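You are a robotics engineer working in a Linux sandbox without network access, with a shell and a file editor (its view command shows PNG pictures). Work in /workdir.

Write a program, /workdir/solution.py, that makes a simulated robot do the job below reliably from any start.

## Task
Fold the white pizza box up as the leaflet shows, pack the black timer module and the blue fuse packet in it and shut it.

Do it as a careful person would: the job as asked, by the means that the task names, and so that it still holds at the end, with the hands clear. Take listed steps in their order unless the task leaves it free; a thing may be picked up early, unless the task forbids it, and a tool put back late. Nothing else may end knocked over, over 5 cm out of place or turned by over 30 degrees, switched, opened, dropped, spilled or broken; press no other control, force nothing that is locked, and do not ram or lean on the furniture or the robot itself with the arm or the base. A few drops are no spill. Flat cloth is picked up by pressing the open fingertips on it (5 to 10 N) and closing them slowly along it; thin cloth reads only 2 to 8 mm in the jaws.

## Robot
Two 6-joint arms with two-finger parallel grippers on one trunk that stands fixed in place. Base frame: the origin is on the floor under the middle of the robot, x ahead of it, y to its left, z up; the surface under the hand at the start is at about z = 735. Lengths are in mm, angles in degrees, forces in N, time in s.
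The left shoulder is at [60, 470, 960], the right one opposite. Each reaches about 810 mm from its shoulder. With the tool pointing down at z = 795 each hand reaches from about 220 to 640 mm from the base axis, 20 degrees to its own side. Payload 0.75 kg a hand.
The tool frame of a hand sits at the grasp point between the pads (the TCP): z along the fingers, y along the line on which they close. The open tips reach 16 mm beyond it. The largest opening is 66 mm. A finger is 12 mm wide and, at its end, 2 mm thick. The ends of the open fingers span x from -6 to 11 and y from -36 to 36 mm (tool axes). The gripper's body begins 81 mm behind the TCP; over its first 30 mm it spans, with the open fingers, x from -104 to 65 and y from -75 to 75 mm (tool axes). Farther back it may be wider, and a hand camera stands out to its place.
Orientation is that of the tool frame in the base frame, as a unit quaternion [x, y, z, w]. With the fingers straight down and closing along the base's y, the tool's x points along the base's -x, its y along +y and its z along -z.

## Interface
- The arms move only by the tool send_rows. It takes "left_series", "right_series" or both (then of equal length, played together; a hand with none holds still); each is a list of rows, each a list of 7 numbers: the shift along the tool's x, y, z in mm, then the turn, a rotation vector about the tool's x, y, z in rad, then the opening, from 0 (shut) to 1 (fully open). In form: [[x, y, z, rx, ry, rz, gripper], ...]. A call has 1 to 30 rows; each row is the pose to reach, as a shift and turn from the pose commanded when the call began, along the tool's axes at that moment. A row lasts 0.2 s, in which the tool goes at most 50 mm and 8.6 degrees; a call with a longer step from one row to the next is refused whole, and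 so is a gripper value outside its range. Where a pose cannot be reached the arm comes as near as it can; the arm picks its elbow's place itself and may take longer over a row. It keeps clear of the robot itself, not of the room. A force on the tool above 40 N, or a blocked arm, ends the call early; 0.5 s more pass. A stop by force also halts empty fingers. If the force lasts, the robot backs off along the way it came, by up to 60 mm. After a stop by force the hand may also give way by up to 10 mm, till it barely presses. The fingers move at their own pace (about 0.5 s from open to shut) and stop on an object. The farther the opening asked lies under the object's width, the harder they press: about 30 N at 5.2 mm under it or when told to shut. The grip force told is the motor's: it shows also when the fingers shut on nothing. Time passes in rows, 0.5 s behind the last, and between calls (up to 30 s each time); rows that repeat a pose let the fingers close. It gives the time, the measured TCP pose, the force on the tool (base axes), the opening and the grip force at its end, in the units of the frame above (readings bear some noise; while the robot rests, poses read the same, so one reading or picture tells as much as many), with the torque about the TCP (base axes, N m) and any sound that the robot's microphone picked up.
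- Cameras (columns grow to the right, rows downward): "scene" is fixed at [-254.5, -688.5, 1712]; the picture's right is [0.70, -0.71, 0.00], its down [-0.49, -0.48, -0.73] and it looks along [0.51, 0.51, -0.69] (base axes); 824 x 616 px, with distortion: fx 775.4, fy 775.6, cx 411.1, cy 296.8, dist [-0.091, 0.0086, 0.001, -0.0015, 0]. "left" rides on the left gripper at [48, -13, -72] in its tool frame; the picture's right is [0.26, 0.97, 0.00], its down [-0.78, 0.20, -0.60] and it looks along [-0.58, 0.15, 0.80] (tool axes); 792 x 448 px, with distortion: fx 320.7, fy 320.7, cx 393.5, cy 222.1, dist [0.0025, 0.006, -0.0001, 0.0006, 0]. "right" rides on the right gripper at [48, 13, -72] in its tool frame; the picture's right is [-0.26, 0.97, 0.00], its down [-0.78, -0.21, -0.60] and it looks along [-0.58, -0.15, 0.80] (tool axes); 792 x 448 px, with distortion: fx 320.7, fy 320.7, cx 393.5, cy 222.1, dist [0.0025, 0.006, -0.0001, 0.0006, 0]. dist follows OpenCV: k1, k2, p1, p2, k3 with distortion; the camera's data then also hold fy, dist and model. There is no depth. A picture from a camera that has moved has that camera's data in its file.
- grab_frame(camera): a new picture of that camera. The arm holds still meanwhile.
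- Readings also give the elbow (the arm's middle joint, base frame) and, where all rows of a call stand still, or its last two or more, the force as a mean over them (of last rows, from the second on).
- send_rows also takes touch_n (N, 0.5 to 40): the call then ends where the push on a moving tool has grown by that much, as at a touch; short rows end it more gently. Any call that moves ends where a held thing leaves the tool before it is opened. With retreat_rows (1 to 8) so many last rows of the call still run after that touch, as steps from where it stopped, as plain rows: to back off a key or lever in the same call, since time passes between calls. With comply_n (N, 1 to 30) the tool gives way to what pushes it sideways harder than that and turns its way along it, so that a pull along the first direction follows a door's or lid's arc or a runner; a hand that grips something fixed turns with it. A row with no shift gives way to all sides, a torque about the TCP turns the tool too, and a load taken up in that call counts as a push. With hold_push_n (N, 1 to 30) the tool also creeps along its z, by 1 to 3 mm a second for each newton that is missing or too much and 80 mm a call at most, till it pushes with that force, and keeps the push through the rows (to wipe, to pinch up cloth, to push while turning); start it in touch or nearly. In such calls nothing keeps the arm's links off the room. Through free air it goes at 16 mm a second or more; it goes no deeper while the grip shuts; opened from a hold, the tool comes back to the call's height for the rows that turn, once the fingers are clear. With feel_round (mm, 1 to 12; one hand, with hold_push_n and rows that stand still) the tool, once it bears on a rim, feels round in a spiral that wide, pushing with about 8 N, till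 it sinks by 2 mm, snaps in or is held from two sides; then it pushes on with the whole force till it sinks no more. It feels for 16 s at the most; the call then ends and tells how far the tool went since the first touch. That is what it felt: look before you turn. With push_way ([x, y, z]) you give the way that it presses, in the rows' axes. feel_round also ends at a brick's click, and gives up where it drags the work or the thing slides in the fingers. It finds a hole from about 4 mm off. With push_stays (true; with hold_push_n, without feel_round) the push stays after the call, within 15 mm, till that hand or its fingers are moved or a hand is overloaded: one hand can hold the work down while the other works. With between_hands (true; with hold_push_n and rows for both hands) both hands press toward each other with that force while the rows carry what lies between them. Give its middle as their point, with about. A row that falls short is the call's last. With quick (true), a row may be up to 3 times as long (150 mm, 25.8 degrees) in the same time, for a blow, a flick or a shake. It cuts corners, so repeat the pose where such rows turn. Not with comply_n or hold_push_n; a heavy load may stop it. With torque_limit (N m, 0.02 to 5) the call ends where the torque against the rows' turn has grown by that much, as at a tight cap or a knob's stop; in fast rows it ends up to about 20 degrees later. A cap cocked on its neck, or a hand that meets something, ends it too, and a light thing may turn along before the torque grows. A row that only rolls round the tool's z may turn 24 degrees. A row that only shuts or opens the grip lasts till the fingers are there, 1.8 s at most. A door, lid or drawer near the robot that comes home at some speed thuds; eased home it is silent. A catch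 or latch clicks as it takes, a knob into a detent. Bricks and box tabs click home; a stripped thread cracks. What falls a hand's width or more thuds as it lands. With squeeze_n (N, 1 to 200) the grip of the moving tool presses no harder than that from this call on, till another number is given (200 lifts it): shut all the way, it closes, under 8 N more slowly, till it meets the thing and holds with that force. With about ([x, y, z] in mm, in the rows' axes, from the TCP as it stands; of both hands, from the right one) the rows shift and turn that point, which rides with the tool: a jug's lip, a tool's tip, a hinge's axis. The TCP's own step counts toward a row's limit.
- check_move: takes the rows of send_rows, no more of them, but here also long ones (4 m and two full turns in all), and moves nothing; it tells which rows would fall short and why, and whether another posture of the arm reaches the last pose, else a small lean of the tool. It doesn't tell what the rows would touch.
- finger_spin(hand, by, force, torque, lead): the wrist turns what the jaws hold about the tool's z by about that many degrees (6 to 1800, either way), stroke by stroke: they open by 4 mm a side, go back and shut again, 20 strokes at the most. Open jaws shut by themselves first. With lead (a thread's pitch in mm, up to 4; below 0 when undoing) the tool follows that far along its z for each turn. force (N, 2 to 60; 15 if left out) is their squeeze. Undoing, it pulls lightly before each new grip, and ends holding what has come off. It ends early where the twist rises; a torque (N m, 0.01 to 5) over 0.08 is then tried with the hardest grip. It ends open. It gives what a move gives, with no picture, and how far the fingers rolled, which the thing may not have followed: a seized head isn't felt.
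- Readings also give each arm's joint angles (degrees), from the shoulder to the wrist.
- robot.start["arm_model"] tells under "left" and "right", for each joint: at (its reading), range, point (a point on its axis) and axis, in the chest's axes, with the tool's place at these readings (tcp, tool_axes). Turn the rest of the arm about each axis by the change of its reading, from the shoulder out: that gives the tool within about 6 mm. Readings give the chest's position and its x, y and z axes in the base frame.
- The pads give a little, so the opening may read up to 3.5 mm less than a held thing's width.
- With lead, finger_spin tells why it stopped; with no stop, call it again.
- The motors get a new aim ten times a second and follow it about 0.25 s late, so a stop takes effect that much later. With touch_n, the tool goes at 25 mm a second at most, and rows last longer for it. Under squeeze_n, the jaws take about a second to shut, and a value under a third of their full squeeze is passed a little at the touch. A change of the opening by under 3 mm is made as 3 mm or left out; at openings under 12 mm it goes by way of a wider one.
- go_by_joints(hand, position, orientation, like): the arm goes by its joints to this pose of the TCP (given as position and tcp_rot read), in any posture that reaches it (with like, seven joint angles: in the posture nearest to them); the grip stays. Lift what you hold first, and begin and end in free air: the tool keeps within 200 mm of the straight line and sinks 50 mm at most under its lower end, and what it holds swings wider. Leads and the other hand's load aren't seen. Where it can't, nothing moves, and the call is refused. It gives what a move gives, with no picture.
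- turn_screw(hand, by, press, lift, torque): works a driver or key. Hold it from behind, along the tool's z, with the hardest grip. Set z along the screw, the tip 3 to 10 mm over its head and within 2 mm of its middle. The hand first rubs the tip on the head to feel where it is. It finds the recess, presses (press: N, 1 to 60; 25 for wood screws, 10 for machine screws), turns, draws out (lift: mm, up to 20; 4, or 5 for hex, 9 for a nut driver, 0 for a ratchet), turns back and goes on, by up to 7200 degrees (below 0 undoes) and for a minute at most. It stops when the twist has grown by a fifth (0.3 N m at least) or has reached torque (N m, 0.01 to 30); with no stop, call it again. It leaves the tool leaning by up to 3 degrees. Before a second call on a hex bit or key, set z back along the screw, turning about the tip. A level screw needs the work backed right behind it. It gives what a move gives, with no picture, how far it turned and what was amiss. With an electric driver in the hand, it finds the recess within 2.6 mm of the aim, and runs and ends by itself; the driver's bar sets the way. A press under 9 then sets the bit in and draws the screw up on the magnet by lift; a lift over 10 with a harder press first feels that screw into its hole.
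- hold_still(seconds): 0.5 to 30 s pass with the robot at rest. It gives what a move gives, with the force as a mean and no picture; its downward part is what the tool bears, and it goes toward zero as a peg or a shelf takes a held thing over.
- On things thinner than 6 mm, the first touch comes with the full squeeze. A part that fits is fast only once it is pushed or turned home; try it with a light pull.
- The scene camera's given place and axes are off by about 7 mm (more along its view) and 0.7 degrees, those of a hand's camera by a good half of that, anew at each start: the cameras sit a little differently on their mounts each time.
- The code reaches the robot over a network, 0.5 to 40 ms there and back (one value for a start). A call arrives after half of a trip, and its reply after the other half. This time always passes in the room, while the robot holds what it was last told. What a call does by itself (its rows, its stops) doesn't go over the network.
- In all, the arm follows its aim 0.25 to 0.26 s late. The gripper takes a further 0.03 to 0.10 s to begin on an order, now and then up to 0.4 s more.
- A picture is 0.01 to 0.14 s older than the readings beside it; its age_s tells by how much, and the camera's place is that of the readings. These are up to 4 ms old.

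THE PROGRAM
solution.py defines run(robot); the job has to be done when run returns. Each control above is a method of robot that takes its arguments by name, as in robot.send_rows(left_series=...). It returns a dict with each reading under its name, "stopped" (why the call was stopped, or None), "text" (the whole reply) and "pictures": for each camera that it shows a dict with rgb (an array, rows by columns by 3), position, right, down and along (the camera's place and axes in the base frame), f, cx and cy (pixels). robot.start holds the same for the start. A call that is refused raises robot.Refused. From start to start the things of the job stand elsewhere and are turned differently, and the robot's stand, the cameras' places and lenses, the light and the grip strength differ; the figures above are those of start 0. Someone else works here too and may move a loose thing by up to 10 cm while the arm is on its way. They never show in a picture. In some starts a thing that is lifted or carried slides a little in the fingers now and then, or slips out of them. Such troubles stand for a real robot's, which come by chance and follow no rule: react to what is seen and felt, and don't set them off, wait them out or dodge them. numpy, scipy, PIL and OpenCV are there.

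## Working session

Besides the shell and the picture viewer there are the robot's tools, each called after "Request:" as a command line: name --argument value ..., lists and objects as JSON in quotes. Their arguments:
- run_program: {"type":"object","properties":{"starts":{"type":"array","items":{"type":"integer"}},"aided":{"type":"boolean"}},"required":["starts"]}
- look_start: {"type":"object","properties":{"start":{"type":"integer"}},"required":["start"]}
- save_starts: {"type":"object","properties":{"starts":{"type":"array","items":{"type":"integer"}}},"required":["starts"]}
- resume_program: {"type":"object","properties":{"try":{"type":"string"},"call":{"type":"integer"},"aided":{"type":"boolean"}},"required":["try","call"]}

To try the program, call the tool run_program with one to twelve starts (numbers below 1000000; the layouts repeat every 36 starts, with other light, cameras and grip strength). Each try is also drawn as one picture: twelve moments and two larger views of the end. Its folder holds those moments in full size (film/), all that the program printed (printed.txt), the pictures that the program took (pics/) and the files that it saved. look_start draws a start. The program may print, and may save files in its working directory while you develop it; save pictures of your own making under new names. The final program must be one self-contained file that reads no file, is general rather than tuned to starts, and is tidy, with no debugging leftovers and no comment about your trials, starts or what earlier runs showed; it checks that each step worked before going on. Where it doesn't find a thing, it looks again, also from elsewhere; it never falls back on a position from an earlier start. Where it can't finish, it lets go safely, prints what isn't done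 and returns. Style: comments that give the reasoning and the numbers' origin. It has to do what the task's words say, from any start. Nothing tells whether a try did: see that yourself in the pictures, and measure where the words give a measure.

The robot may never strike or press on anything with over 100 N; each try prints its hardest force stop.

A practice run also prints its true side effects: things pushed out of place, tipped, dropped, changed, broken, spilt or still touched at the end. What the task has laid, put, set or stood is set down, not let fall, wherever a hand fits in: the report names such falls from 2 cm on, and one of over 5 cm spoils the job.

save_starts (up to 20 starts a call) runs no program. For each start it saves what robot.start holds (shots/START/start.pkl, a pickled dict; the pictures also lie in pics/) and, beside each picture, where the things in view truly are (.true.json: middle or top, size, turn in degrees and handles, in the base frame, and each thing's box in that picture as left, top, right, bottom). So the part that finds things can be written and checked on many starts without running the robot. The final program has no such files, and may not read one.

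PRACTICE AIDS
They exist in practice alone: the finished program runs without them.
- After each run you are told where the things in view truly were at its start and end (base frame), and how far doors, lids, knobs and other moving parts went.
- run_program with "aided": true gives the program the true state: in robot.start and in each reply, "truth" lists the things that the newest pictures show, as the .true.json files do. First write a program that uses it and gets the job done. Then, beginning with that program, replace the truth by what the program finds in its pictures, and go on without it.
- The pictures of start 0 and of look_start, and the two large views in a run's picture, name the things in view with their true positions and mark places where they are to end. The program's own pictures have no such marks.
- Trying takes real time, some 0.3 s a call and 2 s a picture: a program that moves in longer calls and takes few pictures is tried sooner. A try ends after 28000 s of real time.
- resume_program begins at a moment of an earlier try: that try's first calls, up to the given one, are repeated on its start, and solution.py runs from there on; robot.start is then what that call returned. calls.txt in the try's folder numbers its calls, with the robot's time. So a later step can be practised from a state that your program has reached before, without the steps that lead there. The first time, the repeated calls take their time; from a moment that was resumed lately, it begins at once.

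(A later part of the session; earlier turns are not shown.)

```bash
cd /workdir && cat src/c_box.py src/d_vision.py
```

```text
# ---------------------------------------------------------------- the box
def both_halves(points):
    return points + [(-u, v) for u, v in points[::-1]]


# The flat blank in (u, v), measured in close pictures. For each panel: the panel that it hangs on,
# the middle of that crease, the direction from the crease to the free edge, and the outline.
CARD = 3.
PANELS = {
    'base': (None, (0, 0), (0, 0), both_halves([(91.5, -61.5), (91.5, 61.5)])),
    'front': ('base', (0, -61.5), (0, -1), both_halves([(92.8, -104.5), (92.8, -61.5)])),
    'top': ('front', (0, -104.5), (0, -1), both_halves([(88.9, -111.3), (88.9, -104.5)])),
    'inner': ('top', (0, -111.3), (0, -1), both_halves(
        [(33, -152.3), (34, -155.3), (67, -155.3), (68, -152.3), (85.4, -152.3), (88.5, -111.3)])),
    'back': ('base', (0, 61.5), (0, 1), both_halves([(91.45, 61.5), (91.45, 104.7)])),
    'lid': ('back', (0, 104.7), (0, 1), both_halves([(87.9, 104.7), (87.9, 217.7)])),
    'flap': ('lid', (0, 217.7), (0, 1), both_halves([(82.3, 217.7), (70.8, 252.2)]))}
PANELS.update({
    name + tag: (parent, (s * crease[0], crease[1]), (s * way[0], way[1]), [(s * u, v) for u, v in outline][::s])
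    for s, tag in ((-1, '-'), (1, '+')) for name, parent, crease, way, outline in (
        ('side', 'base', (91.5, 0), (1, 0), [(91.5, -58.4), (134.3, -58.4), (134.3, 58.4), (91.5, 58.4)]),
        ('front ear', 'side' + tag, (113.3, -58.2), (0, -1),
         [(94.5, -114.1), (122.3, -114.1), (132.2, -94), (132.2, -58.2), (94.5, -58.2)]),
        ('back ear', 'side' + tag, (113.3, 58.2), (0, 1),
         [(94.5, 58.2), (132.3, 58.2), (132.3, 88.5), (122.5, 108.4), (94.5, 108.4)]),
        ('wing', 'lid', (86.9, 173), (1, 0),
         [(86.9, 110.3), (94, 111.5), (100.6, 116.2), (109.3, 126.3), (116.3, 137.9), (121.9, 149.5),
          (121.9, 197.3), (86.9, 211.2)]))})
SLOTS = [[(u, -52.8), (u + 36.6, -52.8), (u + 36.6, -57.45), (u, -57.45)] for u in (-68.5, 31.9)]
NAMES = list(PANELS)
PARENT = [NAMES.index(parent) if parent else -1 for parent, *_ in PANELS.values()]
CREASE = np.array([[*panel[1], 0.] for panel in PANELS.values()])
AXIS = np.array([[way[1], -way[0], 0.] for _, _, way, _ in PANELS.values()])
WALL = 46.    # height of the rolled front wall


def family(i):
    """A panel and all those that it hangs on."""
    return [i] + family(PARENT[i]) if i >= 0 else []


CARRIES = np.array([[j in family(i) for i in range(len(NAMES))] for j in range(len(NAMES))])


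def covers(name, point, margin=0.):
    return cv2.pointPolygonTest(np.float32(PANELS[name][3]), (float(point[0]), float(point[1])), True) > -margin


def panel_points():
    """Points about 10 mm apart all over the card, and the panel of each."""
    found = []
    for i, name in enumerate(NAMES):
        low, high = np.min(PANELS[name][3], 0), np.max(PANELS[name][3], 0)
        grid = product(*(np.linspace(a, b, int((b - a) / 11) + 2) for a, b in zip(low, high)))
        found += [(u, v, 0, i) for u, v in grid if covers(name, (u, v), 2)]
    return np.array(found)[:, :3], np.array(found)[:, 3].astype(int)


POINTS, POINT_PANEL = panel_points()


class Box:
    """Where the base lies (x, y, yaw) and how far each crease is folded."""

    def __init__(self, place=(0, 0, 0), angles=()):
        self.place = np.array(place, float)
        self.angle = {**dict.fromkeys(NAMES, 0.), **dict(angles)}
        self.R, self.origin = Rz(self.place[2]), np.array([*self.place[:2], 0])
        self.U, self.V = self.R.T[:2]

    def but(self, angles=(), place=None):
        return Box(self.place if place is None else place, {**self.angle, **dict(angles)})

    def at(self, u, v, h=0.):
        return self.origin + self.R @ [u, v, TABLE + h]

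    def local(self, point):
        return (point - self.at(0, 0)) @ self.R

    def placed(self, pose):
        """A pose worked out for a box at the origin, carried over to this one."""
        return pose.but(point=self.origin + self.R @ pose.point, R=self.R @ pose.R, load=self.R @ pose.load)

    def frames(self):
        """For every panel the turn and shift that take (u, v, 0) of the blank to its middle plane."""
        R, t = rmat(AXIS * np.array([self.angle[name] for name in NAMES])[:, None]), np.zeros((len(NAMES), 3))
        R[0], t[0] = self.R, self.at(0, 0, CARD / 2)
        for i, parent in list(enumerate(PARENT))[1:]:
            R[i] = R[parent] @ R[i]
            t[i] = t[parent] + (R[parent] - R[i]) @ CREASE[i]
        return R, t

    def on(self, name, u, v, side=0):
        """A point of a panel, on its inner face (side 1) or outer face (-1), and the panel's axes."""
        R, t = (part[NAMES.index(name)] for part in self.frames())
        return t + R @ [u, v, side * CARD / 2], R

    def crease(self, name):
        """Middle of a crease, the way its panel points when unfolded, and the panel's depth."""
        parent, crease, way, outline = PANELS[name]
        point, R = self.on(parent, *crease)
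        return point, R @ [*way, 0], ((np.array(outline) - crease) @ way).max()

    def points(self):
        R, t = self.frames()
        return t[POINT_PANEL] + np.einsum('nij,nj->ni', R[POINT_PANEL], POINTS)

    def standing(self):
        """Small balls that cover whatever stands up from the table."""
        points = self.points()
        return np.insert(points[points[:, 2] > TABLE + 8], 3, 3., axis=1)


# ---------------------------------------------------------------- seeing the box
class View:
    """A picture, with the camera's position p and axes R (right, down, along)."""

    def __init__(self, picture, p=None, R=None):
        self.picture, self.rgb = picture, np.float32(picture['rgb'])
        self.p = np.array(picture['position'], float) if p is None else p
        self.R = np.column_stack([picture[axis] for axis in ('right', 'down', 'along')]) if R is None else R
        grey = cv2.GaussianBlur(self.rgb.mean(2), (0, 0), .6)
        self.white = max(np.percentile(grey, 98), 150)
        # Logarithms, so that an edge counts the same in shadow. Brown cut edges are darkest in blue.
        self.bright, self.blue = np.log(grey + 8), np.log(cv2.GaussianBlur(self.rgb[..., 2], (0, 0), .6) + 8)
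        # The robot is black and, unlike a cut edge or a slot, broad.
        robot = cv2.morphologyEx(np.uint8(grey < .3 * self.white), cv2.MORPH_OPEN, np.ones((9, 9), np.uint8))
        self.clear = 1 - cv2.dilate(robot, np.ones((11, 11), np.uint8))

    def project(self, points):
        x, y, depth = np.moveaxis((points - self.p) @ self.R, -1, 0)
        x, y = (np.clip(c / np.maximum(depth, 1), -1.6, 1.6) for c in (x, y))
        (k1, k2, p1, p2, k3), r2, lens = self.picture['dist'], x * x + y * y, self.picture
        radial = 1 + r2 * (k1 + r2 * (k2 + r2 * k3))
        return np.stack([lens['f'] * (x * radial + 2 * p1 * x * y + p2 * (r2 + 2 * x * x)) + lens['cx'],
                         lens['fy'] * (y * radial + 2 * p2 * x * y + p1 * (r2 + 2 * y * y)) + lens['cy']], -1)

    def sees(self, pixels):
        return sample(self.clear, pixels, 0, 'constant') > 0


def sample(image, pixels, order=1, mode='nearest'):
    return map_coordinates(image, [pixels[..., 1], pixels[..., 0]], order=order, mode=mode)


def outline_points():
    """Points 6 mm apart along all outlines: panel, (u, v, 0), outward direction, and the panel whose
    crease runs there (-1 on a cut edge)."""
    found = []
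    for i, ring in [*enumerate(panel[3] for panel in PANELS.values()), *((0, slot) for slot in SLOTS)]:
        joined = [j for j in range(len(NAMES)) if i == PARENT[j] or j == PARENT[i]] if ring not in SLOTS else []
        for a, b in zip(np.array(ring), np.roll(ring, -1, 0)):
            out, count = unit(np.array([b[1] - a[1], a[0] - b[0]])), int(norm(b - a) / 6)
            for point in (a + (b - a) * (k + .5) / count for k in range(count)):
                crease = max((max(i, j) for j in joined if covers(NAMES[j], point + out)), default=-1)
                found.append((i, *point, 0, *out, 0, crease))
    found = np.array(found)
    return found[:, 0].astype(int), found[:, 1:4], found[:, 4:7], found[:, 7].astype(int)


EDGE_PANEL, EDGE_POINT, EDGE_OUT, EDGE_CREASE = outline_points()
CORNER = np.array([-140, -160])    # (u, v) of the first cell of the 1 mm masks of the panels
MASKS = np.array([cv2.fillPoly(np.zeros((420, 281), np.uint8), [np.int32(np.round(panel[3] - CORNER))], 1)
                  for panel in PANELS.values()], bool)


def card_on_ray(eye, points, R, t):
    """For every panel and point: how far behind the point the line of sight meets that panel (nan: nowhere)."""
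    eyes, rays = np.einsum('pi,pij->pj', eye - t, R), unit(points - eye) @ R
    far = -eyes[:, 2:] / np.where(np.abs(rays[..., 2]) < 1e-6, 1e-6, rays[..., 2])
    cell = np.clip(eyes[:, None, :2] + far[..., None] * rays[..., :2] - CORNER + .5, 0, [280, 419]).astype(int)
    met = MASKS[np.arange(len(R))[:, None], cell[..., 1], cell[..., 0]]
    return np.where(met, far - norm(points - eye, axis=1), np.nan)


class Edges:
    """The edges that a view should show of a box, and how the picture answers across each of them.

    A face that looks up is lit, so its border is a step from bright to darker. Of a steep panel the
    cut edge itself is seen, as a dark line.
    """

    def __init__(self, view, box, reach, panels=None):
        pick = np.arange(len(EDGE_PANEL)) if panels is None else np.flatnonzero(panels[EDGE_PANEL])
        (R, t), panel, crease = box.frames(), EDGE_PANEL[pick], EDGE_CREASE[pick]
        middle = t[panel] + np.einsum('nij,nj->ni', R[panel], EDGE_POINT[pick])
        out, inner, eye = np.einsum('nij,nj->ni', R[panel], EDGE_OUT[pick]), R[panel, :, 2], unit(view.p - middle)
        facing, cut = (eye * inner).sum(1), (eye * out).sum(1)
        face = inner * np.sign(facing)[:, None]
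        step = (face[:, 2] > .45) & (np.abs(facing) > .3)
        points = middle + face * step[:, None] * CARD / 2
        ridge = (facing < 0) & (face[:, 2] > .8) & (np.array([box.angle[name] for name in NAMES])[crease] > 60)
        points += out * (crease >= 0)[:, None] * CARD / 2
        other = np.arange(len(NAMES))[:, None] != panel
        ahead, beyond = (np.where(other, card_on_ray(view.p, points + out * d, R, t), np.nan) for d in (-1, 3.5))
        pixel, scale = view.project(points), view.picture['f'] / norm(view.p - points, axis=1)
        along = view.project(points + np.cross(inner, out)) - pixel
        good = view.sees(pixel) & (norm(along, axis=1) > .4 * scale) & ~(ahead < -3).any(0) & ~(beyond < -5).any(0)
        good &= np.where(crease >= 0, ridge, np.where(step, np.isnan(beyond).all(0) | (cut > .6), cut > .4))
        self.view, self.panel, self.points = view, panel[good], points[good]
        self.pixel, along, step = pixel[good], along[good], step[good]
        across = unit(along[:, ::-1] * [1, -1])
        across *= np.sign(((view.project(self.points + out[good]) - self.pixel) * across).sum(1))[:, None]
        # Pixels that an edge moves across itself for each mm that its point moves along x, y and z.
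        self.gain = np.column_stack([((view.project(self.points + d) - self.pixel) * across).sum(1) for d in (X, Y, Z)])
        self.across, self.offsets = across, np.arange(-reach, reach + .1, .5)
        line = self.pixel[:, None] + across[:, None] * self.offsets[:, None]
        half = np.where(step, 1.1, cut[good] * scale[good] * CARD / 2 + 1.3)[:, None, None] * across[:, None]

        def profile(image, rows, side):
            """Averaged over 6 mm of edge, about the pitch of the flutes that show in a cut."""
            return sum(sample(image, (line + side * half + along[:, None] * d)[rows]) for d in (-2.2, 0, 2.2)) / 3
        contrast = np.zeros(line.shape[:2])
        contrast[step] = profile(view.bright, step, -1) - profile(view.bright, step, 1)
        before, centre, after = (profile(view.blue, ~step, side) for side in (-1, 0, 1))
        contrast[~step] = .7 * np.minimum(before, after) + .15 * (before + after) - centre
        self.answer = np.maximum(contrast, 0) / (np.abs(contrast) + .2) * view.sees(line)

    def peaks(self):
        """Strength and exact offset of the local maxima of the answers."""
        a, b, c = self.answer[:, :-2], self.answer[:, 1:-1], self.answer[:, 2:]
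        strength = np.where((b > a) & (b >= c), np.maximum(b - .2, 0), 0)
        return strength, self.offsets[1:-1] + np.clip(.25 * (c - a) / np.maximum(2 * b - a - c, 1e-6), -.25, .25)

    def confirmed(self):
        """Which edges the picture shows within about a pixel of where they should be."""
        strength, offset = self.peaks()
        return ((strength > .12) & (np.abs(offset) < 1.3)).any(1)

    def by_box(self, box):
        """Pixels that each edge moves per mm or degree of x, y, yaw and each crease."""
        R, t = box.frames()
        axes, hinges = np.einsum('pij,pj->pi', R, AXIS), t + np.einsum('pij,pj->pi', R, CREASE)
        axes[0] = Z
        swing = np.radians(np.cross(axes[:, None], self.points - hinges[:, None]))
        return np.column_stack([self.gain[:, :2], ((swing * self.gain).sum(2) * CARRIES[:, self.panel]).T])

    def by_camera(self):
        return -np.column_stack([self.gain, np.radians(np.cross(self.points - self.view.p, self.gain))])


def fit_edges(edges, slopes, prior, spread, widths):
    """The change of parameters that lays the edges on nearby peaks, looked for in narrowing windows,
    and its information matrix. `prior` and `spread` are what is expected of that change."""
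    strength, offset = (np.vstack(part) for part in zip(*(e.peaks() for e in edges)))
    change, pull = np.zeros(len(prior)), np.diag(1 / np.square(spread))
    for width in np.repeat(widths, 3):
        weight = strength * np.exp(-.5 * ((offset - (slopes @ change)[:, None]) / width) ** 2)
        total = weight.sum(1) + 1e-9
        trust = slopes.T * total / (total + .1) / max(width, 1) ** 2
        information = trust @ slopes + pull
        change = np.linalg.solve(information, trust @ ((weight * offset).sum(1) / total) + pull @ prior)
    return change, information


def search_place(views, box, shift, turn, blur, panels=None):
    """The best place for the box on a grid of shifts and turns, forgiving `blur` pixels."""
    edges = [Edges(view, box, 1.2 * shift + 3 * turn, panels) for view in views]
    answer = maximum_filter1d(np.vstack([e.answer for e in edges]), int(4 * blur) + 1, axis=1)
    slopes = np.vstack([e.by_box(box)[:, :3] for e in edges])
    shifts = np.arange(-(shift // (1.5 * blur)), shift // (1.5 * blur) + 1) * 1.5 * blur
    grid = np.array(list(product(shifts, shifts, np.linspace(-turn, turn, 2 * int(turn / blur * 1.5) + 1))))
    scores = np.zeros(len(grid))
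    for slope, row in zip(slopes, answer):
        scores += np.interp(grid @ slope, edges[0].offsets, row, 0, 0)
    return box.but(place=box.place + grid[scores.argmax()])


def search_angles(views, box, name, choices):
    """Of several sets of angles, the one whose edges the pictures show best."""
    def score(angles):
        panels = CARRIES[NAMES.index(name)]
        shown = sum((Edges(view, box.but(angles), 1., panels).answer.max(1) - .3).sum() for view in views)
        return shown - sum(abs(a - box.angle[n]) for n, a in angles.items()) / 60
    return box.but(max(choices, key=score))


def refine(views, box, spread, widths, place_spread=(20, 20, 10)):
    """Fit place and creases together; `spread` tells how far each crease may be from where it is."""
    expected = np.array([*box.place, *(box.angle[name] for name in NAMES[1:])])
    state, spread = expected.copy(), [*place_spread, *(spread.get(name, 1.5) for name in NAMES[1:])]
    for window in (widths, (1, .7)):
        edges = [Edges(view, box, 2 * widths[0] + 2) for view in views]
        state += fit_edges(edges, np.vstack([e.by_box(box) for e in edges]), expected - state, spread, window)[0]
        box = Box(state[:3], zip(NAMES[1:], state[3:]))
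    return box


def agreement(views, box):
    """For each panel, how many of its edge points the views confirm and how many they should."""
    edges = [Edges(view, box, 2) for view in views]
    panel, confirmed = np.concatenate([e.panel for e in edges]), np.concatenate([e.confirmed() for e in edges])
    return np.bincount(panel, confirmed, len(NAMES)), np.bincount(panel, minlength=len(NAMES))


def locate_camera(view, box, doubt):
    """Move a view's camera, which may be off by `doubt` mm at the box, till the box fits the picture.
    Returns the information matrix of its shift and turn."""
    found = search_place([view], box, doubt, doubt / 9, 1 + doubt / 20)
    view.p, view.R = box.origin + box.R @ found.R.T @ (view.p - found.origin), box.R @ found.R.T @ view.R
    for widths in ((3 + doubt / 12, 4, 3), (3, 2, 1.4), (1, .7)):
        edges = Edges(view, box, 2 * widths[0] + 2)
        change, information = fit_edges([edges], edges.by_camera(), np.zeros(6), [30] * 3 + [5] * 3, widths)
        view.p, view.R = view.p + change[:3], rmat(change[3:]) @ view.R
    return information


def fit_creases(views, box, names):
    """Look for these creases over their whole range, and for any other whose panel is not where it was."""
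    for _ in range(2):
        for name in sorted(names, key=NAMES.index):
            box = search_angles(views, box, name, [{name: a} for a in np.arange(-4, 140, 2 if name in ('back', 'lid') else 4)])
        box = refine(views, box, {**dict.fromkeys(NAMES, 2.5), **dict.fromkeys(names, 6)}, (2.5, 1.6))
        confirmed, expected = agreement(views, box)
        names = {NAMES[j] for i in np.flatnonzero((expected >= 6) & (confirmed < .5 * expected)) for j in family(i)[:-1]}
        if not names:
            break
    return box


def track(views, box, result):
    """The box that the views show, given the last one and the angles that some creases should have now.

    The search spreads out from the last place, since the box may have slipped or been moved.
    """
    shifts = np.array(list(product(range(-110, 111, 55), range(-110, 111, 55), (0, -22, 22))))
    shifts, found = shifts[np.argsort(norm(shifts * [1, 1, 2], axis=1))], []

    def share(candidate):
        confirmed, expected = (n.sum() for n in agreement(views, candidate))
        return confirmed / max(expected, 50)
    for group in (shifts[:1], shifts[1:19], shifts[19:]):
        guesses = [refine(views, search_place(views, box.but(angles, box.place + shift), 36, 13, 2.5), dict.fromkeys(result, 8), (4, 3, 2))
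                   for shift in group for angles in ([result, {}] if result else [{}])]
        for guess in sorted(guesses, key=share, reverse=True)[:2]:
            found.append(fit_creases(views, guess, result))
        if max(map(share, found)) > .75:
            break
    best = max(found, key=share)
    return best.but(place=(*best.place[:2], wrap(best.place[2]))) if share(best) > .6 else None
```

```bash
cd /workdir && cat src/e_room.py src/f_plan.py
```

```text
# ---------------------------------------------------------------- the table and what is on it
CELL = 4.
MAP_X, MAP_Y = np.arange(100, 900, CELL), np.arange(-560, 560, CELL)
MAP = np.stack(np.meshgrid(MAP_X, MAP_Y, indexing='ij'), -1)
TRUNK_X, TRUNK_Z = 180., 838.    # front and top of the robot's own trunk


def from_above(view, height, cells=MAP):
    """The colours that a view shows on a level plane, and where it shows that plane steeply enough."""
    points = np.insert(cells, 2, TABLE + height, axis=-1)
    pixels = view.project(points)
    colour = cv2.remap(cv2.GaussianBlur(view.rgb, (0, 0), 1), np.float32(pixels), None, cv2.INTER_LINEAR)
    inside = ((pixels > 0) & (pixels < view.rgb.shape[1::-1])).all(-1) & (unit(view.p - points)[..., 2] > .4)
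    return colour, inside & ((points - view.p) @ view.R[:, 2] > 0), view.sees(pixels)


def footprint(box, shape=MAP.shape[:2], corner=MAP[0, 0]):
    """Map of the cells under a box."""
    cells = np.zeros(shape, np.uint8)
    for name, R, t in zip(NAMES, *box.frames()):
        outline = ((t + np.array(PANELS[name][3]) @ R[:, :2].T)[:, :2] - corner) / CELL
        cv2.fillPoly(cells, [np.int32(outline[:, ::-1] * 16)], 1, shift=4)
    return cells


def grown(cells, by):
    return distance_transform_edt(cells == 0) * CELL <= by


def outline_matches(view, box):
    """Likely places of a box anywhere on the table, best first: white inside its outline, not around it."""
    colour, inside, clear = from_above(view, CARD)
    least = colour.min(2)
    white = np.float32(np.clip((least / np.percentile(least[inside], 97) - .76) * 8, -1, 1) * inside * clear)
    found = []
    for yaw in range(-180, 180, 4):
        shape = footprint(box.but(place=(0, 0, yaw)), (151, 151), -75 * CELL)
        ring = grown(shape, 28) & (shape == 0)
        score = cv2.filter2D(white, -1, np.float32(shape / shape.sum() - ring / ring.sum()), borderType=cv2.BORDER_CONSTANT)
        found.append((score.max(), *MAP.reshape(-1, 2)[score.argmax()], yaw))
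    best = []
    for _, *place in sorted(found, reverse=True):
        if all(abs(wrap(place[2] - other.place[2])) > 40 for other in best):
            best.append(box.but(place=place))
    return best[:3]


class Room:
    """Where the table begins and what stands on it, from calibrated views of the flat blank."""

    def __init__(self, views, box):
        blank = grown(footprint(box), 8)
        ring = grown(blank, 24) & ~blank
        seen, mat, wood, green = np.zeros((4, *blank.shape))
        for view in views:
            colour, inside, clear = from_above(view, 0)
            colour, clear = np.log(colour + 8), inside & clear
            if (ring & clear).sum() > 100:
                # Tints are taken against the mat beside the blank, which cancels the camera's colour cast.
                r, g, b = np.moveaxis(colour - np.median(colour[ring & clear], 0), -1, 0)
                seen += clear
                mat += clear & (np.abs(r - b) < .11) & (np.abs(2 * g - r - b) < .11) & (g < .3)
                wood += clear & (r - b > .35) & (r > g) & (r - b < .9)
                green += clear & (2 * g - r - b > .2) & (g > r)
        mat, wood, green = (votes > seen * .5 for votes in (mat, wood, green))
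        mat = cv2.morphologyEx(np.uint8(mat), cv2.MORPH_OPEN, np.ones((3, 3), np.uint8)) > 0
        labels = cv2.connectedComponents(np.uint8(mat | blank))[1]
        mat &= labels == labels[blank][0]
        # The mat begins a centimetre behind the table's edge; the blank hides some of that line.
        first = mat.argmax(0)
        usable = mat.any(0) & ~blank[first - 2, np.arange(len(first))] & (seen[first - 2, np.arange(len(first))] > 0)
        if usable.sum() < 20:
            raise Trouble('the edge of the table was not seen')
        self.line = least_squares(lambda c: np.polyval(c, MAP_Y[usable]) - MAP_X[first[usable]],
                                  [0, np.percentile(MAP_X[first[usable]], 30)], loss='cauchy', f_scale=3).x
        taken = ~(mat | wood | blank) & (seen > 0) & (self.on_table(MAP) > 20)
        taken = cv2.morphologyEx(np.uint8(taken), cv2.MORPH_OPEN, np.ones((5, 5), np.uint8)) > 0
        self.board = np.median(MAP[green & taken], 0) if (green & taken).sum() > 50 else None
        low = np.zeros_like(taken) if self.board is None else norm(MAP - self.board, axis=-1) < 190
        self.to_any, self.to_tall = (distance_transform_edt(~cells) * CELL for cells in (taken, taken & ~low))

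    def on_table(self, points):
        """How far points lie behind the table's front edge."""
        return points[..., 0] - np.polyval(self.line, points[..., 1])

    def look_up(self, distances, points):
        cell = np.clip((points[..., :2] - MAP[0, 0]) / CELL + .5, 0, np.array(distances.shape) - 1).astype(int)
        return distances[cell[..., 0], cell[..., 1]]

    def card_room(self, points):
        """How far points of the card keep from other things and from the robot."""
        return np.minimum(self.look_up(self.to_any, points), points[..., 0] - TRUNK_X).min(-1)

    def hand_room(self, centres, radii):
        """The same for the balls of a hand, which may pass over the board and its goods (26 mm high)."""
        low = np.maximum(self.look_up(self.to_any, centres), centres[..., 2] - TABLE - 26)
        return (np.minimum(np.minimum(low, self.look_up(self.to_tall, centres) + 15), trunk_room(centres)) - radii).min(-1)


def trunk_room(points):
    return np.hypot(np.maximum(points[..., 0] - TRUNK_X, 0), np.maximum(points[..., 2] - TRUNK_Z, 0))


# ---------------------------------------------------------------- looking
def outward(arm, point):
    return unit((point - SHOULDER[arm.hand]) * [1, 1, 0])


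def viewing(arm, target, R, distance):
    """The pose that shows a target in the strip of the picture that the fingers leave free."""
    place, axes = MOUNT[arm.hand]
    return Pose(target - distance * R @ axes @ unit(np.array([0, -.4, 1])), R, place, OPEN)


def reachable(arm, pose, margin=5):
    balls = pose.balls()
    return (joint_room(arm.hand, pose.p[None], pose.R[None]) > margin
            and (np.minimum(trunk_room(balls), balls[:, 2] - TABLE - 50) - balls[:, 3]).min() > 30)


def posts(arm):
    """Poses high over the arm's own half of the table from which to look at the box."""
    s = -SIGN[arm.hand]
    for x, y, h, tilt, roll in product((240, 300, 360, 420), (130, 200, 280), (210, 270, 330), (0, 15, 30), range(-80, 81, 20)):
        point = np.array([x, s * y, TABLE + h])
        out = outward(arm, point)
        pose = Pose(point, leaning(out, tilt, np.cross(Z, out)) @ Rz(roll), TIP, OPEN)
        if reachable(arm, pose) and (pose.balls() @ [0, s, 0, -1]).min() > 35:
            yield pose


class Eyes:
    """Keeps track of the box."""
    # Errors to expect in Arm.cal, from the robot's description.
    CAL_SPREAD = np.repeat([2.5, 4, .4, 5, .6], [6, 3, 3, 3, 2])

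    def __init__(self, bot):
        self.bot, self.box, self.room = bot, Box(), None
        self.posts = {arm: list(posts(arm)) for arm in bot.arms}

    def view(self, camera):
        picture = self.bot.call('grab_frame', camera=camera)['pictures'][camera]
        return View(picture) if camera == 'scene' else View(picture, *getattr(self.bot, camera).camera())

    def aside(self, *arms):
        self.bot.travel({arm: Pose(np.array([300, -370 * SIGN[arm.hand], TABLE + 250]), frame(-Z, Y), TIP, OPEN) for arm in arms}, 200)

    def lookouts(self, box, changed=(), rank=0):
        """The two lookouts, one for each hand, that show a box best, above all the creases that have changed."""
        points, weight = box.points()[::3], 1 + 3 * CARRIES[[NAMES.index(name) for name in changed]].any(0)[POINT_PANEL[::3]]
        shown = []
        for arm in self.bot.arms:
            place, axes = MOUNT[arm.hand]
            rays = points - np.array([pose.p + pose.R @ place for pose in self.posts[arm]])[:, None]
            x, y, depth = np.moveaxis(rays @ np.array([pose.R @ axes for pose in self.posts[arm]]), -1, 0)
            # The open fingers leave a strip along the top of the picture and a band down its middle.
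            free = (np.abs(x) < 1.1 * depth) & (np.abs(y) < .64 * depth) & ((y < -.27 * depth) | (np.abs(x) < .28 * depth))
            shown.append(free * np.minimum(-unit(rays)[..., 2], .85) ** 2 / np.maximum(depth, 300))
        firsts = np.argsort(-shown[0] @ weight)[rank * 25:][:25]
        worth = np.array([np.sqrt(shown[0][i] + shown[1]) @ weight for i in firsts])
        i, j = np.unravel_index(np.argsort(-worth, axis=None)[rank * 200], worth.shape)
        return {arm: self.posts[arm][k] for arm, k in zip(self.bot.arms, (firsts[i], j))}

    def calibration_poses(self, arm, count):
        """Views of the blank that differ from each other as much as the joints allow."""
        poses = []
        for v, tilt, side, roll, distance in product((-20, 110), (0, 20, 42), (-60, 0, 60), range(-150, 151, 30), (220, 330)):
            target = self.box.at(0, v)
            out = outward(arm, target)
            pose = viewing(arm, target, leaning(Rz(side) @ out, tilt, np.cross(Z, out)) @ Rz(roll), distance)
            # The hand stays on the robot's side of the blank's far edge, where nothing can stand.
            if reachable(arm, pose, 10) and pose.balls()[:, 0].max() < self.box.at(0, 50)[0] + 90 and pose.point[2] > target[2] + distance * .7:
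                poses.append(pose)
        q = np.array([arm.joints_for(pose) for pose in poses]) * [3, 2, 2, 1, 1.5, .6]
        chosen = [int(norm(q - q.mean(0), axis=1).argmin())]
        while len(chosen) < count:
            chosen.append(int(cdist(q, q[chosen]).min(1).argmax()))
        return [poses[i] for i in sorted(chosen, key=lambda i: q[i, 5])]

    def shot(self, arm, doubt, boxes):
        """Take a picture and measure where its camera is, relative to the blank. None if nothing fits."""
        view = self.view(arm.hand)
        p, R = view.p, view.R
        for box in boxes(view):
            for tip in (0 * X, 4 * X, -4 * X, 4 * Y, -4 * Y):
                view.p, view.R = box.at(0, 50) + rmat(tip) @ (p - box.at(0, 50)), rmat(tip) @ R
                information = locate_camera(view, box, doubt)
                confirmed, expected = (n.sum() for n in agreement([view], box))
                if confirmed > max(50, .85 * expected):
                    # The arm itself repeats to about 0.3 mm and 0.1 degrees, however sharp the picture is.
                    doubts = np.linalg.inv(information) * .25 + np.diag(np.repeat([.3, .1], 3) ** 2)
                    self.box = box
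                    return dict(arm=arm, q=arm.q, view=view, p=box.local(view.p), R=box.R.T @ view.R,
                                weight=np.linalg.cholesky(np.linalg.inv(doubts)).T)

    def fit_arms(self, shots):
        """Find the arms' errors and the blank's place that explain the shots. Returns each shot's misfit."""
        arms = [arm for arm in self.bot.arms if any(shot['arm'] is arm for shot in shots)]

        def misfits(x):
            box, cals, out = Box(x[:3]), dict(zip(arms, x[3:].reshape(-1, 17))), []
            for shot in shots:
                p, R = shot['arm'].camera(shot['q'], cals[shot['arm']])
                out += [*shot['weight'] @ [*(p - box.at(*shot['p'])), *rvec(R @ shot['R'].T @ box.R.T)]]
            return np.concatenate([out, (x[:3] - self.box.place) / [25, 25, 3], *(c / self.CAL_SPREAD for c in cals.values())])
        fit = least_squares(misfits, np.concatenate([self.box.place, *(arm.cal for arm in arms)]), method='lm')
        self.box = Box(fit.x[:3])
        for arm, cal in zip(arms, fit.x[3:].reshape(-1, 17)):
            arm.cal = cal
            arm.goal = Pose(arm.point(), arm.tool()[1], TIP, arm.goal.width)
        return norm(fit.fun[:6 * len(shots)].reshape(-1, 6), axis=1)

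    def calibrate(self):
        """Find the flat blank, calibrate both arms on it and map the table."""
        left, right = self.bot.arms
        for attempt in range(3):
            self.aside(left, right)
            guesses, shots = outline_matches(self.view('scene'), Box()), []
            self.box = guesses[0] if attempt != 1 else Box((420, 40, 0))
            for arm in (left, right):
                own = []
                for pose in [self.lookouts(self.box)[arm], *self.calibration_poses(arm, 9)]:
                    self.bot.travel({arm: pose}, 90)
                    shot = self.shot(arm, 70 if len(own) < 2 else 30,
                                     lambda view: [self.box] + ([] if shots + own else guesses + outline_matches(view, Box())))
                    if shot:
                        own.append(shot)
                        self.fit_arms(own)
                self.aside(arm)
                shots += own
            # Shots that disagree mean that the blank was moved meanwhile.
            misfit = self.fit_arms(shots) if shots else []
            print('misfit', np.round(misfit, 1), self.box.place)
            if all(sum(shot['arm'] is arm and m < 8 for shot, m in zip(shots, misfit)) >= 7 for arm in (left, right)):
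                for shot in shots:
                    shot['view'].p, shot['view'].R = self.box.at(*shot['p']), self.box.R @ shot['R']
                self.room = Room([shot['view'] for shot in shots], self.box)
                return
        raise Trouble('the blank was not found')

    def headroom(self, result=()):
        """A height at which the fingertips pass over the box."""
        return max(*(box.points()[:, 2].max() - TABLE + 35 for box in (self.box, self.box.but(result))), 70)

    def glance(self, arm, loose=()):
        """Check and sharpen the box's place with the camera of a hand that is already near it."""
        views = [self.view(arm.hand)]
        box = refine(views, self.box, dict.fromkeys(loose, 4), (5, 3, 2), (2, 2, 1))
        confirmed, expected = (n.sum() for n in agreement(views, box))
        if confirmed > .6 * expected:
            self.box = box
        elif expected > 25 and confirmed < .3 * expected:
            raise Trouble('the box is no longer where it was')

    def look(self, result=()):
        """Find the box again from above, after a step that should have brought its creases to `result`."""
        for rank in range(3):
            self.bot.travel(self.lookouts(self.box.but(result), dict(result), rank), self.headroom(result))
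            box = track([self.view(arm.hand) for arm in self.bot.arms], self.box, dict(result))
            if box:
                self.box = box
                return
        raise Trouble('the box was not found again')


# ---------------------------------------------------------------- choosing a way and a place
class Strokes:
    """The ways in which one hand could do its part: for each a cost and a few poses of the stroke.

    `card` are balls that the hand has to keep clear of. A hand that `presses` needs the table under
    its tip and keeps its fingers clear too.
    """

    def __init__(self, costs, stroke, card, presses=False):
        self.ways, self.cost, self.presses = list(costs), np.array(list(costs.values()), float), presses
        self.poses = [stroke(*way) for way in self.ways]
        self.p, self.R, self.point, self.balls = (
            np.array([[part(pose) for pose in poses] for poses in self.poses])
            for part in (lambda x: x.p, lambda x: x.R, lambda x: x.point, Pose.balls))
        body = self.balls[:, :, :len(BODY)]
        near = (self.balls if presses else body).reshape(len(self.ways), -1, 4)
        # The balls are about 10 mm fuller than the fingers and the corners of the body.
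        self.clear = 10 + np.minimum((body[..., 2] - body[..., 3]).min((1, 2)) - TABLE, gaps(near, card[None])[:, 0])

    def gaps_to(self, other, stages=slice(None)):
        """Room between the two hands for each pair of ways. A hand with one pose stands still.
        Less than 8 mm is heavily marked down."""
        mine, last = self.balls.shape[1], other.balls.shape[1] - 1
        least = np.min([gaps(self.balls[:, k], other.balls[:, min(k, last)]) for k in range(mine)[stages]], 0)
        return np.minimum(least + 2, 5 * (least - 8))

    def rate(self, room, hand, places):
        """For each place of the box and each way: the room that it has, and how far its wrist keeps to its side."""
        turn, origin = Rz(places[:, 2]), places * [1, 1, 0]
        p, point = (origin[:, None, None] + np.einsum('nij,wkj->nwki', turn, x) for x in (self.p, self.point))
        R = turn[:, None, None] @ self.R
        score = np.minimum(joint_room(hand, p, R), self.clear)
        if self.presses:
            score = np.minimum(score, room.on_table(point).min(-1) + 15)
        n, w = np.nonzero(score > -30)
        balls = self.balls.reshape(len(self.ways), -1, 4)[w]
        centres = origin[n, None] + balls[..., :3] @ turn[n].transpose(0, 2, 1)
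        score[n, w] = np.minimum(score[n, w], room.hand_room(centres, balls[..., 3]) + 8)
        return score, ((p - HAND * R[..., 2])[..., 1] * -SIGN[hand]).min(-1)


class Team:
    """The strokes of the working hand, and those of the other hand for each thing that it has to do."""

    def __init__(self, work, *helps, hands=('left', 'right')):
        self.work, self.helps, self.hands = work, helps, hands
        self.gaps = [work.gaps_to(strokes) for strokes in helps]

    def rate(self, room, places):
        """For each place: the best score, and the hand, the way and the helping ways that give it."""
        rows, options = np.arange(len(places)), []
        for index, hand in enumerate(self.hands):
            (score, side), picks = self.work.rate(room, hand, places), []
            for strokes, gap in zip(self.helps, self.gaps):
                own, own_side = strokes.rate(room, 'left' if hand == 'right' else 'right', places)
                # With the wrists 50 mm apart sideways the forearms cannot cross.
                pair = np.minimum(np.minimum(own[:, None], gap), side[..., None] + own_side[:, None] - 50) - strokes.cost
                picks.append(pair.argmax(2))
                score = np.minimum(score, pair.max(2))
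            score = score - self.work.cost
            way = score.argmax(1)
            options.append(np.column_stack([score[rows, way], 0 * rows + index, way, *(pick[rows, way] for pick in picks)]))
        best = np.array(options)[np.array(options)[..., 0].argmax(0), rows]
        return best[:, 0], best[:, 1:].astype(int)

    def scores(self, room, places):
        return np.concatenate([self.rate(room, places[i:i + 100])[0] for i in range(0, len(places), 100)])

    def choose(self, room, place):
        """Score, working hand, its way and the helping ways at one place."""
        (score,), ((hand, way, *picks),) = self.rate(room, np.array([place], float))
        return score, self.hands[hand], self.work.ways[way], [s.ways[i] for s, i in zip(self.helps, picks)]


def fingertip(point, direction, tilt, roll):
    """The shut fingers on a point, leaning toward a compass direction."""
    way = Rz(direction) @ X
    R = leaning(way, tilt, np.cross(Z, way)) @ Rz(roll)
    return Pose(point, R, low_corner(R))


def fingertip_ways(spots, directions=range(0, 360, 30), tilts=(15, 27, 40), rolls=(0, 90, -90)):
    """A lean of 27 degrees presses best; the first spots are the better ones."""
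    return {(spot, direction, tilt, roll): i + abs(tilt - 27) / 8 for i, spot in enumerate(spots)
            for direction, tilt, roll in product(directions, tilts, rolls)}


GRID = np.stack(np.meshgrid(np.arange(300, 581, 20.), np.arange(-160, 201, 20.), np.arange(-180, 180, 10.), indexing='ij'), -1)
PLACES = GRID.reshape(-1, 3)
SLIDE_MM = np.array([1, 1, 2.5])    # how far the ends of the box go per mm and per degree


def difference(a, b):
    return np.concatenate([(a - b)[..., :2], wrap(a - b)[..., 2:]], -1)


def lying_room(room, box, places):
    """How well the box would lie at these places: clear of other things and well on the table."""
    here = box.but(place=(0, 0, 0))
    points = np.vstack([here.at(0, 0), here.at(0, 110), here.points()[::2]])
    points = (places * [1, 1, 0])[:, None] + points @ Rz(places[:, 2]).transpose(0, 2, 1)
    return np.minimum(room.card_room(points), (room.on_table(points[:, :2]) - [45, 0]).min(-1))


def routes(room, box):
    """Length of the shortest slide from where the box lies to each place of the grid, and each one's forerunner."""
    tight = np.maximum(18 - lying_room(room, box, PLACES), 0)
    index, edges = np.arange(len(PLACES)).reshape(GRID.shape[:3]), []
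    for step in product((-1, 0, 1), repeat=3):
        a, b = index.ravel(), np.roll(index, step, (0, 1, 2)).ravel()
        length = norm(difference(PLACES[a], PLACES[b]) * SLIDE_MM, axis=1)
        # Tight places are not ruled out but dear, since the box may start in one.
        edges.append(np.column_stack([a, b, length * (1 + (tight[a] + tight[b]) ** 2 / 100)])[(0 < length) & (length < 40)])
    a, b, cost = np.vstack(edges).T
    start = norm(difference(PLACES, box.place) * SLIDE_MM, axis=1).argmin()
    length, before = dijkstra(coo_matrix((cost, (a.astype(int), b.astype(int)))), indices=start, return_predecessors=True)
    return np.where(tight > 0, np.inf, length), before


def best_place(room, box, coming):
    """The place of the grid that serves the longest run of the coming steps and is not far to slide to,
    and its score for the first of them. A score of 0 will do; 8 allows for a slide that ends a little off."""
    worth = -routes(room, box)[0]
    alive = np.flatnonzero(worth > min(-600, worth.max() - 300))
    first = np.full(len(PLACES), -np.inf)
    first[alive] = coming[0].team(box).scores(room, PLACES[alive])
    alive = np.flatnonzero(first >= min(8, first.max() - 3))
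    goals, worth = alive, worth + 6 * first
    for done, step in zip(coming, coming[1:]):
        box = box.but(done.result)
        if len(alive) and not step.done(box):
            score = step.team(box).scores(room, PLACES[alive])
            alive, score = alive[score > 3], score[score > 3]
            worth[alive] += 100 + 4 * score    # a slide saved is worth 100 mm of sliding
    goal = goals[worth[goals].argmax()]
    return goal, first[goal]
```

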